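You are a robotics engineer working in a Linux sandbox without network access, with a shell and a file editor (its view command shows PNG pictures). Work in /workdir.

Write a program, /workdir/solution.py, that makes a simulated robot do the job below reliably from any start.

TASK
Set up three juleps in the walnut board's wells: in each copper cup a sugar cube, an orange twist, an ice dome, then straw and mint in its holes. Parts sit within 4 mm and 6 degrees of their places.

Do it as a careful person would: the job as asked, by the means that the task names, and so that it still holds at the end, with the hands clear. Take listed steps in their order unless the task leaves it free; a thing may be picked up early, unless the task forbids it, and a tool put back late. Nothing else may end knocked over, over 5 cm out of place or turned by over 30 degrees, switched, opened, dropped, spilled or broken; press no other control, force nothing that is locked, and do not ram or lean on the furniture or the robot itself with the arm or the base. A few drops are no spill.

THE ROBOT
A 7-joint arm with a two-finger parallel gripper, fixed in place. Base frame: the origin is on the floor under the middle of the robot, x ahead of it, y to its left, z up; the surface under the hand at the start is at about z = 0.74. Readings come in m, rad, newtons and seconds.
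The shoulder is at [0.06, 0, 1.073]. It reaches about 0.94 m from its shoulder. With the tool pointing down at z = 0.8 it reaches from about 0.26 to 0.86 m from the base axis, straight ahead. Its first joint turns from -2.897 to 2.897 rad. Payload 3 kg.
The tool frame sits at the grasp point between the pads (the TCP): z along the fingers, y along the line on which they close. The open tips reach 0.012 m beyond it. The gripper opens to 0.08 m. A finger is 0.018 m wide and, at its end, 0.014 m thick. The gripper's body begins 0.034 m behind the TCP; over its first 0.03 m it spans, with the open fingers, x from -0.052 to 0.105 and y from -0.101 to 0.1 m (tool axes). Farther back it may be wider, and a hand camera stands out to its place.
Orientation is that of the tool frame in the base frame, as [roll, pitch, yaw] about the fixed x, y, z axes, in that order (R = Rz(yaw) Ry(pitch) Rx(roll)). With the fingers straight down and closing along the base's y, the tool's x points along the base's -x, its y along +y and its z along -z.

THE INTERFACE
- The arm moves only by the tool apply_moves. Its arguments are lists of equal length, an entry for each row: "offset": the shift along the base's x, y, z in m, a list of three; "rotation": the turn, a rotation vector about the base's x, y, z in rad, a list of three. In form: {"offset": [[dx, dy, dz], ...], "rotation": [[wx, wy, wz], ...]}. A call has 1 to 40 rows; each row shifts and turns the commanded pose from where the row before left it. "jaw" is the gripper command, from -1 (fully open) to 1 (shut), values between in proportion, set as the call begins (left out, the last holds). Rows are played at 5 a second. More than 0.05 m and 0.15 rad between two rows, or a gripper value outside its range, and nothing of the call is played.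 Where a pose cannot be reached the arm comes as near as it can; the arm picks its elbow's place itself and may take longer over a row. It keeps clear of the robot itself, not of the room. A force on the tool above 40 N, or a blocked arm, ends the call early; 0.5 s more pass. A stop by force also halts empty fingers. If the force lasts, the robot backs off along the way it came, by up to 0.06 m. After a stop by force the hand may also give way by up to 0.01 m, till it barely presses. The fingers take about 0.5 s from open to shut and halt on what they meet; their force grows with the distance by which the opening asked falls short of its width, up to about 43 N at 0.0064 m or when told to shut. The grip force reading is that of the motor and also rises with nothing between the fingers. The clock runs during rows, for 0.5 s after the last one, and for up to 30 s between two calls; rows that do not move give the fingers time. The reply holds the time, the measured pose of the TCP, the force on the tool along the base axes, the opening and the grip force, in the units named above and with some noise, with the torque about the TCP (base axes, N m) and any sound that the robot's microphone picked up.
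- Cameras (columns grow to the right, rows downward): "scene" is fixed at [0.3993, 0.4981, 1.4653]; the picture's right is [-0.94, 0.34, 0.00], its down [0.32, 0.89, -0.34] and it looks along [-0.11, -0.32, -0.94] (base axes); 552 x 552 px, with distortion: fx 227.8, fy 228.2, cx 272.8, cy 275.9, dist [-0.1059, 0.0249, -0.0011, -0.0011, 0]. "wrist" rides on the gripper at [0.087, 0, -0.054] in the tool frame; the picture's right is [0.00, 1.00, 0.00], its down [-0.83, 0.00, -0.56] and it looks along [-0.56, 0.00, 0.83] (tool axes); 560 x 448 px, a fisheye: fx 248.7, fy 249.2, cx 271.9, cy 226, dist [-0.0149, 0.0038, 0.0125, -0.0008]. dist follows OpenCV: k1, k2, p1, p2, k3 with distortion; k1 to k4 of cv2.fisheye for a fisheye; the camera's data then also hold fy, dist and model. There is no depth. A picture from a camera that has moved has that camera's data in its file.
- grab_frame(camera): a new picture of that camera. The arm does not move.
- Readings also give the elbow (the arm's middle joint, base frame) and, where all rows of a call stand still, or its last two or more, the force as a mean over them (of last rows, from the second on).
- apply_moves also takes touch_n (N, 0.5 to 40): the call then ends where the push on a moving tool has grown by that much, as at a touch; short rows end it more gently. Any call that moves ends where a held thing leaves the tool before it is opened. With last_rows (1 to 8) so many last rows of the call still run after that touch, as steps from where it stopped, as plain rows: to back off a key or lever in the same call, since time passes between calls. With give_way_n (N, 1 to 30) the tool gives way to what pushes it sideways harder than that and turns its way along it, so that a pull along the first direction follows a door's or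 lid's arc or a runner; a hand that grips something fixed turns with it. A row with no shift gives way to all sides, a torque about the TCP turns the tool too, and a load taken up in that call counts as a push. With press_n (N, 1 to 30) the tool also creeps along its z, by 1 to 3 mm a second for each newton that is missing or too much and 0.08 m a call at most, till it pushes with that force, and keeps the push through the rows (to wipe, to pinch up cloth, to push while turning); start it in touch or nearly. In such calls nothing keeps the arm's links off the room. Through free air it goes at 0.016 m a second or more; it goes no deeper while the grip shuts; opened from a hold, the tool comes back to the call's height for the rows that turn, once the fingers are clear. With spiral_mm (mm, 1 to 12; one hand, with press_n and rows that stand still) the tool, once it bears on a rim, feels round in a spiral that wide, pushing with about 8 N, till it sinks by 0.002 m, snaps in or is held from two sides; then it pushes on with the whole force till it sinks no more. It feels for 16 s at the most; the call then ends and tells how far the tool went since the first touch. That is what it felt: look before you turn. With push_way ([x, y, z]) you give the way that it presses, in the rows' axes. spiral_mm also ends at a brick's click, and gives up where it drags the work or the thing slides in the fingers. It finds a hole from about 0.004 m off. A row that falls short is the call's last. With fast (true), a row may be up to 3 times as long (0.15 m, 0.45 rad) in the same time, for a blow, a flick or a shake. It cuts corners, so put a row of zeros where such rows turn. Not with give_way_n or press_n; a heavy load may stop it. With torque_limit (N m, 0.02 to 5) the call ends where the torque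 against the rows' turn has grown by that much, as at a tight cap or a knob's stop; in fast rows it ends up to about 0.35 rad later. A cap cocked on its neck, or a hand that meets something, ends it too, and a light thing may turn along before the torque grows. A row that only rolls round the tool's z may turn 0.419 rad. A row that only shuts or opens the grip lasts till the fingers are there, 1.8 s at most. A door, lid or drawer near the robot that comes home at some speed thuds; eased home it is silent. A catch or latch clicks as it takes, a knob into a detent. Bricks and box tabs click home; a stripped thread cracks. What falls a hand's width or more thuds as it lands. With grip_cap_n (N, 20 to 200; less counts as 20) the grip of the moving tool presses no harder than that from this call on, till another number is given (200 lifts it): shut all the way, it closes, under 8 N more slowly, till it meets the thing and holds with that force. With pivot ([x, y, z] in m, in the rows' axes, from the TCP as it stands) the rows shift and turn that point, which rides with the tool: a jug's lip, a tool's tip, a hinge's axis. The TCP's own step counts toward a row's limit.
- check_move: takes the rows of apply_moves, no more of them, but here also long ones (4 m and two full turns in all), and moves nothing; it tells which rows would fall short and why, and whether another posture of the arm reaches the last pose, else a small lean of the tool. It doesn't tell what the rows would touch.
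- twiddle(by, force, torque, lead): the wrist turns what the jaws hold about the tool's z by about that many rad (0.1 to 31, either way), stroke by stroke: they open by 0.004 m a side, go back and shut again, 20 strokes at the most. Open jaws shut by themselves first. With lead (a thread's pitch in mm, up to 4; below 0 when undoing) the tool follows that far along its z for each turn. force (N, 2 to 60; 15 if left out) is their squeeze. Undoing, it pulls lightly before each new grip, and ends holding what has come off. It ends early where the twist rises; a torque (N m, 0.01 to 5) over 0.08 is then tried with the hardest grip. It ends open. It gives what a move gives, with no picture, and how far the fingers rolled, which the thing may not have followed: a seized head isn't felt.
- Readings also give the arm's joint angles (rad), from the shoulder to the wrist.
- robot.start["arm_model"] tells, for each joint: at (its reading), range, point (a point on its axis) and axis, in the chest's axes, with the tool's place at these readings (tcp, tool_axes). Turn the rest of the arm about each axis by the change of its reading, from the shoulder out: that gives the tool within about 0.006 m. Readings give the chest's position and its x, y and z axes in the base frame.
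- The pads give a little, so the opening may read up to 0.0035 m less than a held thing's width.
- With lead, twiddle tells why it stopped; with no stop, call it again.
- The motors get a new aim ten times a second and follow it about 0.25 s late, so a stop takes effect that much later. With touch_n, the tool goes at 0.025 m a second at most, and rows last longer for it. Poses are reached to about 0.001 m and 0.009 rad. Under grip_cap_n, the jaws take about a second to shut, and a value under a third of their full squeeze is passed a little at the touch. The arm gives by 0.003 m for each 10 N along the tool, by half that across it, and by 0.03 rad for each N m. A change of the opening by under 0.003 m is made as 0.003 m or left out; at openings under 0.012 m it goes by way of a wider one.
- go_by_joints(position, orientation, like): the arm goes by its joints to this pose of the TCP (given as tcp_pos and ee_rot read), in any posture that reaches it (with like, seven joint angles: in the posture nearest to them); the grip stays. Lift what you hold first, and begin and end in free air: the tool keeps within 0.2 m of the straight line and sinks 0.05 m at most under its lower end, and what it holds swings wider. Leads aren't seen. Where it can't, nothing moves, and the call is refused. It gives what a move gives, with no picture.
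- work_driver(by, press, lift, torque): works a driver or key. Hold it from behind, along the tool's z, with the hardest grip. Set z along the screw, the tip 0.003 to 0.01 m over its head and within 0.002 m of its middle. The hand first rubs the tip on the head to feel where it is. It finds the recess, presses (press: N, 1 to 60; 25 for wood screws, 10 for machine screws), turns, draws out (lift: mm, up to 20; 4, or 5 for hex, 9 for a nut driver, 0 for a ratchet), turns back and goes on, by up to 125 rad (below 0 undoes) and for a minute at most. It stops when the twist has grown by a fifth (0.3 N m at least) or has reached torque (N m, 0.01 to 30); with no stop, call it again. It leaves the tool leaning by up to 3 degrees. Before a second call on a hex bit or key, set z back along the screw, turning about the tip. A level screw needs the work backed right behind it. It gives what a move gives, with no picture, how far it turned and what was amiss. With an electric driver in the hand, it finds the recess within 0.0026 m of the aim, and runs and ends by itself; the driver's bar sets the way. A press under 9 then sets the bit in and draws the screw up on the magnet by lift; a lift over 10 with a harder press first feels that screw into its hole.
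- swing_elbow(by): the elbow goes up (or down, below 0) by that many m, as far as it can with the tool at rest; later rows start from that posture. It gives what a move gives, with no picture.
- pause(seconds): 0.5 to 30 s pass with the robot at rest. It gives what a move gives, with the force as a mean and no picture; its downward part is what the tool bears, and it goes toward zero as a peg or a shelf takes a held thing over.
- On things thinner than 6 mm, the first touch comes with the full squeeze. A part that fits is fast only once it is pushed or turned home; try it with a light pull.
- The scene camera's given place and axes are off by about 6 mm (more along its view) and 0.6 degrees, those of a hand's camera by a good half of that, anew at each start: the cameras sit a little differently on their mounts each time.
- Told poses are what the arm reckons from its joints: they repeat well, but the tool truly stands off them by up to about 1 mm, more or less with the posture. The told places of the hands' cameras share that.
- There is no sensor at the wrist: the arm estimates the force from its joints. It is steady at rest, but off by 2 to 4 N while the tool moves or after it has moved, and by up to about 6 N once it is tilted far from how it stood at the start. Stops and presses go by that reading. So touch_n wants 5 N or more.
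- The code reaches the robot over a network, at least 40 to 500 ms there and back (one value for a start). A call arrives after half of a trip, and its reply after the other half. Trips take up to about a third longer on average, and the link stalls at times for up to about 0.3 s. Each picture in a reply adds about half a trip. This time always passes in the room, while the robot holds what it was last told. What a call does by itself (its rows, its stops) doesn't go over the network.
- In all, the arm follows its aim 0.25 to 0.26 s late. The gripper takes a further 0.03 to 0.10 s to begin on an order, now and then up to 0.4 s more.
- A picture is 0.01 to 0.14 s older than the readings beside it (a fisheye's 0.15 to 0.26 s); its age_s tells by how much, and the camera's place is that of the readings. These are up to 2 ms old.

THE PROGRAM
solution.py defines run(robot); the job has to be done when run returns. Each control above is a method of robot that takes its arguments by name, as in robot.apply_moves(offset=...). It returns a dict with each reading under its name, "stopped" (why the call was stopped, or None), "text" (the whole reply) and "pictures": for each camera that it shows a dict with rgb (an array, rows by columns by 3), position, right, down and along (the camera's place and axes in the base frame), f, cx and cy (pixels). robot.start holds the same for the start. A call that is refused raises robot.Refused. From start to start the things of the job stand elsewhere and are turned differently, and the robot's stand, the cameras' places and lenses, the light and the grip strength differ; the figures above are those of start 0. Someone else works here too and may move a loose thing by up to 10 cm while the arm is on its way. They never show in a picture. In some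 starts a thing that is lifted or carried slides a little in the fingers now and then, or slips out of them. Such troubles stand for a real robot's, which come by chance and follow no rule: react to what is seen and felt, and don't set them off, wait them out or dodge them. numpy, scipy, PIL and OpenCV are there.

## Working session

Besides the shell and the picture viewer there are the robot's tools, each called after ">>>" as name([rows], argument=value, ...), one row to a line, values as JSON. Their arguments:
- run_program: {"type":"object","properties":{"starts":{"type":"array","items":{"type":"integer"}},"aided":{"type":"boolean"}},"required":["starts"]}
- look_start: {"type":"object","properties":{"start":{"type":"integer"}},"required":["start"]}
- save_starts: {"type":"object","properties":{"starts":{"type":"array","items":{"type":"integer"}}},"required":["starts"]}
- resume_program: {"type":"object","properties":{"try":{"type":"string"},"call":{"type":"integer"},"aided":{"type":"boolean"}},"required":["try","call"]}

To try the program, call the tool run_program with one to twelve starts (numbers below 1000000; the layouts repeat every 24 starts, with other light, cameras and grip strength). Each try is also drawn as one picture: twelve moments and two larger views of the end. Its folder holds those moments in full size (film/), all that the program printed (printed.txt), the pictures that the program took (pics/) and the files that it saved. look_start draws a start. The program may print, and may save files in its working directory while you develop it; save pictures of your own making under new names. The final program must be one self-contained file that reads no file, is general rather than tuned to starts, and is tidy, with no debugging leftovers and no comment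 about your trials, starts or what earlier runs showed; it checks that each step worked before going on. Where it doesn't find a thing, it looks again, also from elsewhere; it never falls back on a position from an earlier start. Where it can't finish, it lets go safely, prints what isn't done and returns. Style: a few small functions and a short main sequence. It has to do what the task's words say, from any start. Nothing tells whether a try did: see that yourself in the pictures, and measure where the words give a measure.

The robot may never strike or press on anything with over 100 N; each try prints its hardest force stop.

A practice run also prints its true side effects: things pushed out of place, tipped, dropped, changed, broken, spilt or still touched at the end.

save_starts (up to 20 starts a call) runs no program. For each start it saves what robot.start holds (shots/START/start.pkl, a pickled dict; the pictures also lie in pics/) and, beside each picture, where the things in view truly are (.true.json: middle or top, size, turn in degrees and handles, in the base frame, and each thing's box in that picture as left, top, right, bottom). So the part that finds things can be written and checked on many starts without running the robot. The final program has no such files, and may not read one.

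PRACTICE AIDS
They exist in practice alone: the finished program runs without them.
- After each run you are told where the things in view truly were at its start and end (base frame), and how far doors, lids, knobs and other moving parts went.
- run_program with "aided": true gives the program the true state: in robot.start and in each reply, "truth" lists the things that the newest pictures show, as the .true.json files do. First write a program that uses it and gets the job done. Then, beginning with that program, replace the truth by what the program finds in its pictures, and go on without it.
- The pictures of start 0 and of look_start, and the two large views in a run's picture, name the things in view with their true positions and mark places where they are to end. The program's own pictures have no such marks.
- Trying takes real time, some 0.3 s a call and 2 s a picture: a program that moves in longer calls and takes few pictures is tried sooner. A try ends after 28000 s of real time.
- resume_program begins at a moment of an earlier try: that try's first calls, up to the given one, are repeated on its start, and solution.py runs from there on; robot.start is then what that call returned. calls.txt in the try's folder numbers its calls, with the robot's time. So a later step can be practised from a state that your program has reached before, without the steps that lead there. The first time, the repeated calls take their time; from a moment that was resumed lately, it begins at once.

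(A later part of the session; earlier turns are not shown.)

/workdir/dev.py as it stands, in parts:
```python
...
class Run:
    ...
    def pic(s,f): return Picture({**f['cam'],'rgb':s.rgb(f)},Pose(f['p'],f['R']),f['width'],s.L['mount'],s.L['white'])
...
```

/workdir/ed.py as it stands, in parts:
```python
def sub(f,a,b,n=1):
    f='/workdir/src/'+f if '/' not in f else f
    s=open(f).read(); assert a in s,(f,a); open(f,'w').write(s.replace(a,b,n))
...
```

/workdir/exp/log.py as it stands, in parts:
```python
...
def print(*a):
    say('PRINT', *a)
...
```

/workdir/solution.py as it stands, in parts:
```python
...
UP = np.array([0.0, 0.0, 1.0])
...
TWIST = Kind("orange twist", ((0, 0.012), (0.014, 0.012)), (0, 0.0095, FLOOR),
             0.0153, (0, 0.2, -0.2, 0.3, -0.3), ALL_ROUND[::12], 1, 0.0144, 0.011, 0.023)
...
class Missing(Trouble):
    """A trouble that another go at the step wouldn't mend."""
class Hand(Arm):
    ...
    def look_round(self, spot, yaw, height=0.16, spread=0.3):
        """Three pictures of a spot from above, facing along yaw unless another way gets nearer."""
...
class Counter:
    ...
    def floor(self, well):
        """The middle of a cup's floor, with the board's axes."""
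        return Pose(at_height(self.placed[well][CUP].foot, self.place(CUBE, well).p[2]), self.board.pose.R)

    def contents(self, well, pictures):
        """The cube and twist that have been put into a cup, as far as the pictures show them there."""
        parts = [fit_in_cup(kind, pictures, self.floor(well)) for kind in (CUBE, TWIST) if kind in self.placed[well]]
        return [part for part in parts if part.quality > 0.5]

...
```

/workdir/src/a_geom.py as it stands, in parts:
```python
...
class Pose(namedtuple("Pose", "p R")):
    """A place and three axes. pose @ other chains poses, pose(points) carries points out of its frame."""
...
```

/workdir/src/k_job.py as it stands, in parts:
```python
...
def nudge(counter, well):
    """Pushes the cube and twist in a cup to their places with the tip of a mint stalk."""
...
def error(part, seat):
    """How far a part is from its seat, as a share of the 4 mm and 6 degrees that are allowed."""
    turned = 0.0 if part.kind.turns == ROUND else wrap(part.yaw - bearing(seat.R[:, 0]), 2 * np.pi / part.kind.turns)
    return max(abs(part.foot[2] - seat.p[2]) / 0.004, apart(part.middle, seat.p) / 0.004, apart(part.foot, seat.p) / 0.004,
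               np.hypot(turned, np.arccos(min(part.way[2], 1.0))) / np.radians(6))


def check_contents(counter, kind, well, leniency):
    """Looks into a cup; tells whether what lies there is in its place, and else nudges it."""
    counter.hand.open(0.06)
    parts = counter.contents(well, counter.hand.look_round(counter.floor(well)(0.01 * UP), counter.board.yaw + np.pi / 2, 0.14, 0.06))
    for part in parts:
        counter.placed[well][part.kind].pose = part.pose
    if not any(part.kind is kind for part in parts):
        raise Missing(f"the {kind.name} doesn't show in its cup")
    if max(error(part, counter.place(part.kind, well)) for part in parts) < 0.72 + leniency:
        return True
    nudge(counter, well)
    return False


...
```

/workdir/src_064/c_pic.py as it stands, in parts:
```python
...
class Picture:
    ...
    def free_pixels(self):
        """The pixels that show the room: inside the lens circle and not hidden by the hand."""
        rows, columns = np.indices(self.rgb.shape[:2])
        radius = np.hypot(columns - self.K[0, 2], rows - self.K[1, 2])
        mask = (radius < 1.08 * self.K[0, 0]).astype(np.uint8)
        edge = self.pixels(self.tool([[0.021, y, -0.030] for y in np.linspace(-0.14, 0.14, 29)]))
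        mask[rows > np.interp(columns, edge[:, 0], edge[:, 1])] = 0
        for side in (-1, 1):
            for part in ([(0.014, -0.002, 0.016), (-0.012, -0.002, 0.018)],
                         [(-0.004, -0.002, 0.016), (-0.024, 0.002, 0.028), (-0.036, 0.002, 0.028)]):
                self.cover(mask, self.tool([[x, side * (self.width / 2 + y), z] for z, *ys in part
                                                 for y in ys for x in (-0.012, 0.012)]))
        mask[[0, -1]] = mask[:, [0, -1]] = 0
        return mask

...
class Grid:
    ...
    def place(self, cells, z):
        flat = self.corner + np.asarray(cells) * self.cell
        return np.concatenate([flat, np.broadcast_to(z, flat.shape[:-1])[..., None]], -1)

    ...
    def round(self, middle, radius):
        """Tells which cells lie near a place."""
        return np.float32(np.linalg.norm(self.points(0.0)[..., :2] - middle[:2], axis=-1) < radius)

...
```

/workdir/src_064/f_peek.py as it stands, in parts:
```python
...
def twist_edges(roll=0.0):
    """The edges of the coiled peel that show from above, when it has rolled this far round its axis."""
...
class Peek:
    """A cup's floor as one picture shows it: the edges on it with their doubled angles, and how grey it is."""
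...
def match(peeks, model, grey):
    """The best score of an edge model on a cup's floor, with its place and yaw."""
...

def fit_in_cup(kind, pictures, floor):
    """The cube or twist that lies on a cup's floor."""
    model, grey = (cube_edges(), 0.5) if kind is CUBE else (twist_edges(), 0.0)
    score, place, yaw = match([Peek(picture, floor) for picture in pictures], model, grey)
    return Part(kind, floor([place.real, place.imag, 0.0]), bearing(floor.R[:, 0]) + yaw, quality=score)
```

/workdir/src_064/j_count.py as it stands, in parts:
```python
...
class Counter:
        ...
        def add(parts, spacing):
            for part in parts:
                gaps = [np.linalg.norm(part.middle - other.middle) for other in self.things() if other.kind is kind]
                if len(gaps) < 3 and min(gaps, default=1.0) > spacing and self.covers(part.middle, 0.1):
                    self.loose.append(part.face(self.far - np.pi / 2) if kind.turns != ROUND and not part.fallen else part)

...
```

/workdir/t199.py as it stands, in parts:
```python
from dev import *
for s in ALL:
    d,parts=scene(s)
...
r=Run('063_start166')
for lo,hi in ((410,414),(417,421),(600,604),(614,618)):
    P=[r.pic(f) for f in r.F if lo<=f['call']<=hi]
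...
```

```bash
cd /workdir && cat src/e_find.py; sed -n 316,323p src/k_job.py
```

```text
# ------------------------------------------------------------------ finding things by their edges

def steepest(profiles, span):
    """Where each profile rises most steeply, and by how much per metre."""
    slope = ndimage.gaussian_filter1d(profiles, 1.5, order=1, mode="nearest") / (span[1] - span[0])
    rows, best = np.arange(len(slope)), np.clip(slope.argmax(1), 1, len(span) - 2)
    before, top, after = slope[rows, best - 1], slope[rows, best], slope[rows, best + 1]
    shift = np.clip(0.5 * (before - after) / np.minimum(before - 2 * top + after, -1e-9), -1, 1)
    return span[best] + shift * (span[1] - span[0]), top


def fit_outline(pictures, outline, guess, slack, reaches=(0.005, 0.0025), shows=None, shade=lambda p: p.gray):
    """Fits an outline's figures to dark-to-bright edges; tells the share of the outline that was met.

    outline(figures) gives level edges as points, each with the direction to its brighter side.
    """
    figures = guess = np.array(guess, float)
    slack = np.array(slack)
    for reach in reaches:
        points, normals = outline(figures)
        span, marks = np.linspace(-reach, reach, 21), []
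        for picture in pictures:
            pixels, weight = picture.view_of(points[:, None] + span[:, None] * normals[:, None])
            offset, rise = steepest(picture.at(shade(picture), pixels), span)
            weight = weight.min(1) * (shows(picture, points, normals) if shows else 1.0)
            marks += [np.c_[np.arange(len(points)), np.tile(picture.place, (len(points), 1)),
                            points + offset[:, None] * normals, weight, rise][weight > 0]]
        marks = np.vstack(marks)
        if len(marks) < 12:
            return guess, 0.0
        index, lens, spot, clear = marks[:, 0].astype(int), marks[:, 1:4], marks[:, 4:7], ramp(marks[:, 8], 4, 20)
        weight = marks[:, 7] / marks[:, 7].max()

        def gaps(figures):
            points, normals = (part[index] for part in outline(figures))
            met = lens + (spot - lens) * ((points[:, 2] - lens[:, 2]) / (spot[:, 2] - lens[:, 2]))[:, None]
            return ((met - points) * normals).sum(1) / 0.0005

        def misfit(figures):
            gap = gaps(figures)
            return np.r_[np.sqrt(weight * clear) * gap / (1 + gap ** 2) ** 0.35, (figures - guess) / slack]

        figures = least_squares(misfit, figures, x_scale=slack, max_nfev=30).x
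    return figures, np.average(clear * (np.abs(gaps(figures)) < 2), weights=weight)


def rectangle(half_length, half_width, step):
    """Points round a rectangle, short of its corners, with their outward directions."""
    points, normals = [], []
    for side in (-1, 1):
        for t in np.linspace(-0.75, 0.75, max(int(1.5 * half_length / step), 5)):
            points.append([t * half_length, side * half_width, 0.0])
            normals.append([0.0, side, 0.0])
        for t in np.linspace(-0.75, 0.75, max(int(1.5 * half_width / step), 5)):
            points.append([side * half_length, t * half_width, 0.0])
            normals.append([side, 0.0, 0.0])
    return np.array(points), np.array(normals)


def far_side(picture, points, normals):
    """Tells which edges of a top face stand free against what lies behind them."""
    return ((points - picture.place) * normals).sum(1) > 0.0


def fit_board(pictures, middle, yaw):
    points, normals = rectangle(*BOARD_SIZE[:2], 0.004)
    sides, ways = len(points), circle(36)
    points = np.vstack([points] + [ways * WELL_RADIUS + [k * WELL_PITCH, 0, 0] for k in (-1, 0, 1)])
    normals = np.vstack([normals, ways, ways, ways])
    well = np.arange(len(points)) >= sides

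    def outline(f):
        grown = points + normals * np.where(well, f[4], f[3])[:, None]
        return grown @ turn(f[2] * UP).T + [f[0], f[1], COUNTER + BOARD_SIZE[2]], normals @ turn(f[2] * UP).T

    f, share = fit_outline(pictures, outline, [*middle[:2], yaw, 0, 0], [0.01, 0.01, 0.1, 1e-4, 1e-4],
                           (0.008, 0.004, 0.0025), lambda *edge: far_side(*edge) | well)
    return Part(BOARD, at_height(f, COUNTER), f[2], quality=share)


def find_boards(pictures, middle, reach):
    grid, (length, width, height) = Grid(middle, reach + BOARD_SIZE[0], 0.003), BOARD_SIZE
    walnut = blend(pictures, (ramp(p.red, 0.07, 0.15) * ramp(p.light, -0.15, -0.35) * ramp(p.blue, -0.42, -0.28)
                              for p in pictures), grid.points(COUNTER + height))
    score, middle, yaw = grid.best(
        lambda yaw: 3 * grid.box(walnut, yaw, length, width) - 2 * grid.box(walnut, yaw, length + 0.01, width + 0.01),
        np.radians(np.arange(0, 180, 2)), COUNTER)
    return sure([fit_board(pictures, middle, yaw)] if score > 0.6 else [], 0.35)


def sure(parts, least):
    """The parts that were seen well enough, the best first, each once."""
    kept = []
    for part in sorted(parts, key=lambda part: -part.quality):
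        if part.quality >= least and all(np.linalg.norm(part.middle - other.middle) > 0.008 for other in kept):
            kept.append(part)
    return kept


def fit_cup(pictures, rim):
    ways = circle(48)
    f, share = fit_outline(pictures, lambda f: (f[:3] + ways * f[3], ways), [*rim, CUP_MOUTH],
                           [0.01, 0.01, 0.002, 0.0003])
    foot = f[:3] - CUP_HEIGHT * UP
    return Part(CUP, at_height(foot, COUNTER) if foot[2] < COUNTER + 0.003 else foot, quality=share)


def find_cups(pictures, middle, reach, floor=COUNTER):
    grid = Grid(middle, reach + 0.035, 0.002)
    inside = blend(pictures, (ramp(p.light, -0.7, -1.4) * ramp(p.red - p.blue, 0.0, 0.2) for p in pictures),
                   grid.points(floor + CUP_HEIGHT))
    score = grid.ring(inside, 0.019, 0.026) - grid.ring(inside, 0.030, 0.035)
    return sure([fit_cup(pictures, rim) for rim in grid.peaks(score, 0.3, 0.03, floor + CUP_HEIGHT)], 0.5)


def fit_near_arc(picture, middle, radius, reach, shade):
    """The middle of a level circle whose side towards the camera shows, and the share of that side that was met."""
    ways = circle(72)
    ways = ways[ways @ unit(at_height(picture.place - middle, 0.0)) > 0.35]
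    f, share = fit_outline([picture], lambda f: (at_height(f, middle[2]) + ways * f[2], ways), [*middle[:2], radius],
                           [0.01, 0.01, 0.0001], (reach, 0.004, 0.0025), shade=shade)
    return at_height(f, middle[2]), share


def fit_held_cup(picture, pose):
    """The cup that hangs from the fingers about at this pose, measured by the edge of its foot against marble."""
    edge, share = fit_near_arc(picture, pose(0.0025 * UP), CUP_FOOT, 0.014, lambda p: 0.5 * ramp(p.red - p.blue, 0.45, 0.05))
    return hung(CUP, pose, edge - 0.0025 * pose.R[:, 2], pose(CUP.grip * UP), share)


def fit_well(picture, seat):
    """The seat in a well, measured by the edge of its mouth if that shows clearly."""
    mouth, share = fit_near_arc(picture, seat(WELL_DEPTH * UP), WELL_RADIUS, 0.005, lambda p: 0.5 * p.light)
    return Pose(mouth - WELL_DEPTH * UP, seat.R) if share > 0.6 else seat


def hung(kind, pose, foot, upper, quality=1.0):
    """A part turned from a pose, no more than it takes to have its axis run from foot through upper."""
    part = Part(kind, foot, quality=quality)
    part.pose = Pose(foot, turn(swing(pose.R[:, 2], upper - foot)) @ pose.R)
    return part


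def fit_dome(pictures, middle, yaw, slack=(0.005, 0.005, 0.002, 0.3, 0.0003)):
    ways, side = np.tile(circle(20), (2, 1)), np.repeat([-1.0, 1.0], 20)
    slope = np.outer(0.45 * side * ways[:, 0], UP)

    def outline(f):
        points = np.outer(side * HOLE_OFFSET, [1, 0, 0]) + (ways - slope) * f[4]
        return points @ turn(f[3] * UP).T + f[:3], ways @ turn(f[3] * UP).T

    f, share = fit_outline(pictures, outline, [*middle, yaw, HOLE_RADIUS], slack, (0.003, 0.002))
    return Part(DOME, f[:3] - HOLE_HEIGHT * UP, f[3], quality=share)


def dome_offset(picture, dome):
    """How far from its known place one picture shows a dome, if it shows it clearly."""
    seen = fit_dome([picture], dome.pose(HOLE_HEIGHT * UP), dome.yaw, (0.005, 0.005, 1e-5, 0.01, 1e-4))
    return at_height(seen.foot - dome.foot, 0.0) * (seen.quality > 0.5)


def find_domes(pictures, middle, reach, floor=COUNTER + FLOOR):
    grid, z = Grid(middle, reach + 0.022, 0.0012), floor + HOLE_HEIGHT
    gray, cool = cv2.split(blend(pictures, (np.dstack([p.gray, p.blue - p.red]) for p in pictures), grid.points(z)))
    around = grid.ring(gray, 0.006, 0.009)
    score = (1 - grid.ring(gray, 0.0, 0.0035) / (around + 0.05)) * ramp(around, 0.35, 0.6)
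    holes = grid.peaks(score * ramp(grid.ring(cool, 0.006, 0.009), 0.02, 0.1), 0.15, 0.006, z)
    return sure([fit_dome(pictures, (a + b) / 2, bearing(b - a)) for i, a in enumerate(holes) for b in holes[:i]
                 if abs(apart(a, b) - 2 * HOLE_OFFSET) < 0.004], 0.7)


def fit_cube(pictures, top):
    grid, half = Grid(top, 0.02, 0.0005), CUBE_SIDE / 2
    gray, near = blend(pictures, (p.gray for p in pictures), grid.points(top[2])), grid.round(top, 0.005)
    _, top, yaw = grid.best(lambda yaw: grid.box(gray, yaw, half, half) - grid.box(gray, yaw, 0.01, 0.01) + near,
                            np.radians(np.arange(0, 90, 5)), top[2])
    points, normals = rectangle(half, half, 0.001)

    def outline(f):
        return (points + normals * f[4]) @ turn(f[3] * UP).T + f[:3], -normals @ turn(f[3] * UP).T

    f, share = fit_outline(pictures, outline, [*top, yaw, 0.0], [0.003, 0.003, 0.0005, 0.2, 0.0003], (0.002, 0.0015),
                           lambda picture, points, normals: np.where(far_side(picture, points, -normals), 1.0, 0.3))
    return Part(CUBE, f[:3] - CUBE_SIDE * UP, f[3], quality=share)


def find_cubes(pictures, middle, reach, floor=COUNTER + FLOOR):
    grid = Grid(middle, reach + 0.017, 0.0012)
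    white = blend(pictures, (np.minimum(p.gray, 1.1) * ramp(p.red - p.blue, 0.3, 0.15) for p in pictures),
                  grid.points(floor + CUBE_SIDE))
    score = grid.ring(white, 0.0, 0.006) - grid.ring(white, 0.012, 0.017)
    return sure([fit_cube(pictures, top) for top in grid.peaks(score, 0.25, 0.008, floor + CUBE_SIDE)], 0.72)


def peel(picture):
    return ramp(picture.red, 0.15, 0.4) * ramp(picture.blue, -0.15, -0.5)


def fit_twist(pictures, top):
    """A twist by the two turns of its peel. They look the same from either end."""
    grid = Grid(top, 0.022, 0.0005)
    orange = blend(pictures, (peel(p) * np.minimum(p.gray / 0.5, 1.2) for p in pictures), grid.points(top[2]))
    near = grid.round(top, 0.006)

    def bands(x, y):
        return (abs(y) < 0.0075) & (abs(abs(x + 0.21 * y) - 0.005) < 0.0042)

    def beside(x, y):
        return (abs(y) < 0.011) & (abs(x + 0.21 * y) < 0.013) & ~bands(x, y)

    score, top, yaw = grid.best(
        lambda yaw: grid.mean(orange, bands, 0.015, yaw) - grid.mean(orange, beside, 0.019, yaw) + near,
        np.radians(np.arange(0, 180, 2)), top[2])
    return Part(TWIST, top - TWIST_TOP * UP, yaw, quality=score - 1)


def find_twists(pictures, middle, reach, floor=COUNTER + FLOOR):
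    grid = Grid(middle, reach + 0.018, 0.0012)
    orange = blend(pictures, map(peel, pictures), grid.points(floor + TWIST_TOP))
    score = grid.ring(orange, 0.0, 0.007) - 1.5 * grid.ring(orange, 0.014, 0.018)
    return sure([fit_twist(pictures, top) for top in grid.peaks(score, 0.5, 0.008, floor + TWIST_TOP)], 0.45)

    def leaning(out):
        rim = middle + out * wall + HOLE_DEPTH * UP
        return hung(MINT, stalk.pose, rim - HOLE_DEPTH * UP - HOLE_PLAY * wall, rim).pose.shifted(0.003 * UP)

    grasp = counter.choose(grasps_from_above(stalk, seat), stalk)[1]
    if not grasp:
        raise Missing("there is no room to stand a mint stalk up")
```

```bash
cd /workdir && cat > t208.py <<'EOF'
from dev import *
def rollscore(P,fl):
    pk=[Peek(p,fl) for p in P]
    return [match(pk,twist_edges(r),0.0)[0] for r in (0,np.pi/3,-np.pi/3)]
if __name__=='__main__':
  n=0
  for d in sorted(glob.glob('runs/05[59]_start*')+glob.glob('runs/06[34]_start*')):
    try: r=Run(d[5:])
    except Exception: continue
    seen=set()
    for e in r.L['events']:
        if e[0]=='see' and e[2]==3:
            tw=[t for t in e[5] if 'twist' in t['name']]; key=tuple(np.round(e[3][0],2))
            if not tw or key in seen: continue
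            seen.add(key); n+=1
            if tw[0]['tilt']>5 or n%6==0:
                print(d[5:],tw[0]['tilt'],np.array(rollscore([r.pic(f) for f in r.F[e[1]-3:e[1]]],Pose(*e[3]))),flush=True)
EOF
timeout 100 python3 t208.py; cat /tmp/t199.txt
```

```text
055_start107 60 [0.68 0.66 0.76]
055_start107 0 [0.85 0.83 0.77]
055_start112 0 [0.95 0.85 0.91]
055_start114 0 [0.99 0.91 0.86]
055_start119 43 [0.79 0.77 0.8 ]
055_start142 0 [1.08 0.96 0.95]
055_start73 60 [0.74 0.84 0.65]
055_start75 0 [0.96 0.83 0.83]
059_start144 60 [0.77 0.89 0.67]
059_start145 60 [0.81 0.92 0.75]
059_start147 0 [0.86 0.82 0.76]
059_start148 60 [0.86 0.79 0.9 ]
059_start149 0 [0.92 0.81 0.83]
059_start150 60 [0.92 1.04 0.92]
059_start151 0 [1.05 0.93 0.96]
059_start154 0 [1.   0.89 0.95]
059_start154 73 [0.78 0.71 0.87]
063_start156 0 [0.87 0.82 0.78]
063_start157 60 [0.91 1.01 0.86]
063_start158 0 [0.87 0.75 0.75]
063_start160 0 [1.02 0.91 1.  ]
063_start162 0 [0.92 0.84 0.8 ]
063_start164 0 [0.88 0.78 0.77]
063_start166 0 [0.68 0.64 0.64]
064_start170 0 [0.94 0.88 0.85]
064_start174 0 [0.97 0.87 0.94]
064_start183 0 [0.95 0.87 0.82]
064_start188 0 [1.02 0.87 0.88]
064_start191 0 [1.04 0.91 0.97]
064_start191 60 [0.94 1.04 0.88]
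0 [('0.85', '0.14', '0'), ('0.83', '0.11', '0'), ('0.73', '0.12', '0')]
1 [('0.94', '0.12', '0'), ('0.93', '0.13', '0'), ('0.93', '0.12', '0')]
2 [('0.90', '0.19', '0'), ('0.86', '0.13', '0'), ('0.83', '0.12', '0')]
3 [('0.99', '0.11', '0'), ('0.98', '0.12', '0'), ('0.98', '0.12', '0')]
4 [('0.99', '0.12', '0'), ('0.99', '0.33', '0'), ('0.95', '0.12', '0')]
5 [('0.95', '0.12', '0'), ('0.84', '0.12', '0'), ('0.83', '0.03', '0')]
6 [('0.90', '0.13', '0'), ('0.89', '0.96', '2'), ('0.80', '-0.04', '0')]
7 [('0.98', '0.12', '0'), ('0.96', '0.17', '0'), ('0.90', '0.12', '0')]
```

```bash
cd /workdir && cat /tmp/t199.txt | tail -n +9; pkill -f t199.py; python3 - <<'EOF'
from ed import *
sub('src/f_peek.py','''def fit_in_cup(kind''','''def has_rolled(pictures, floor):
    """Tells whether the twist in a cup has come to lie on another of its six sides."""
    peeks = [Peek(picture, floor) for picture in pictures]
    return np.argmax([match(peeks, twist_edges(roll), 0.0)[0] for roll in (0.0, np.pi / 3, -np.pi / 3)]) > 0


def fit_in_cup(kind''')
sub('src/k_job.py',"""    parts = counter.contents(well, counter.hand.look_round(counter.floor(well)(0.01 * UP), counter.board.yaw + np.pi / 2, 0.14, 0.06))
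""","""    pictures = counter.hand.look_round(counter.floor(well)(0.01 * UP), counter.board.yaw + np.pi / 2, 0.14, 0.06)
    parts = counter.contents(well, pictures)
""")
sub('src/k_job.py',"""    if max(error(part, counter.place(part.kind, well)) for part in parts) < 0.72 + leniency:
        return True
    nudge(counter, well)
    return False
""","""    if max(error(part, counter.place(part.kind, well)) for part in parts) > 0.72 + leniency:
        nudge(counter, well)
        return False
    if kind is TWIST and has_rolled(pictures, counter.floor(well)):
        raise Missing("a twist has rolled over in its cup")
    return True
""")
sub('src/c_pic.py',"""                                                 for y in ys""","""                                            for y in ys""")
EOF
sed 's/for s in ALL:/for s in ALL[int(sys.argv[1]):int(sys.argv[2])]:/; s/^for lo,hi in/for lo,hi in () if sys.argv[2]!="24" else/' t199.py > t199b.py
export OMP_NUM_THREADS=1 OPENBLAS_NUM_THREADS=1; (python3 t199b.py 9 17 > /tmp/a.txt 2>&1 &  python3 t199b.py 17 24 > /tmp/b.txt 2>&1; wait); cat /tmp/a.txt /tmp/b.txt; ./mk.sh; python3 -m pyflakes solution.py 2>&1 | head; python3 -c "import solution"; awk 'length>130' solution.py | wc -l
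```

```text
8 [('0.89', '0.13', '0'), ('0.73', '0.12', '0'), ('0.71', '0.12', '0')]
9 [('0.96', '0.12', '0'), ('0.88', '0.12', '0'), ('0.55', '0.18', '0')]
10 [('0.97', '0.12', '0'), ('0.94', '0.13', '0'), ('0.93', '0.12', '0')]
11 [('0.96', '0.06', '0'), ('0.94', '0.12', '0'), ('0.89', '0.03', '0')]
12 [('0.99', '0.12', '0'), ('0.99', '0.12', '0'), ('0.99', '0.12', '0')]
13 [('0.99', '0.12', '0'), ('0.94', '0.12', '0'), ('0.88', '1.00', '2')]
14 [('0.97', '0.12', '0'), ('0.93', '0.13', '0'), ('0.90', '0.12', '0')]
15 [('0.95', '0.13', '0'), ('0.92', '0.12', '0'), ('0.86', '0.13', '0')]
16 [('0.92', '-0.14', '0'), ('0.90', '0.12', '0'), ('0.79', '0.02', '0')]
9 [('0.96', '0.12', '0'), ('0.88', '0.12', '0'), ('0.55', '0.18', '0')]
10 [('0.97', '0.12', '0'), ('0.94', '0.13', '0'), ('0.93', '0.12', '0')]
11 [('0.96', '0.06', '0'), ('0.94', '0.12', '0'), ('0.89', '0.03', '0')]
12 [('0.99', '0.12', '0'), ('0.99', '0.12', '0'), ('0.99', '0.12', '0')]
13 [('0.99', '0.12', '0'), ('0.94', '0.12', '0'), ('0.88', '1.00', '2')]
14 [('0.97', '0.12', '0'), ('0.93', '0.13', '0'), ('0.90', '0.12', '0')]
15 [('0.95', '0.13', '0'), ('0.92', '0.12', '0'), ('0.86', '0.13', '0')]
16 [('0.92', '-0.14', '0'), ('0.90', '0.12', '0'), ('0.79', '0.02', '0')]
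17 [('0.93', '0.12', '0'), ('0.92', '0.12', '0'), ('0.87', '0.11', '0')]
18 [('0.95', '0.12', '0'), ('0.95', '0.13', '0'), ('0.92', '0.13', '0')]
19 [('0.99', '0.18', '0'), ('0.99', '0.11', '0'), ('0.95', '0.13', '0')]
20 [('0.96', '0.12', '0'), ('0.94', '0.12', '0'), ('0.89', '0.04', '0')]
21 [('0.95', '0.12', '0'), ('0.94', '0.12', '0'), ('0.79', '0.12', '0')]
22 [('1.00', '0.12', '0'), ('0.96', '1.00', '3'), ('0.93', '0.12', '0')]
23 [('0.97', '0.12', '0'), ('0.94', '0.12', '0'), ('0.90', '-0.06', '0')]
410 []
417 [(array([ 746.75, -159.47,  745.95]), array([ 0.07, -0.05,  1.  ]), np.float64(0.5735550677688824))]
600 [(array([ 742.19, -156.89,  746.  ]), array([ 0.01, -0.02,  1.  ]), np.float64(0.9717750438249908))]
614 []
python3.13: No module named pyflakes
0
```

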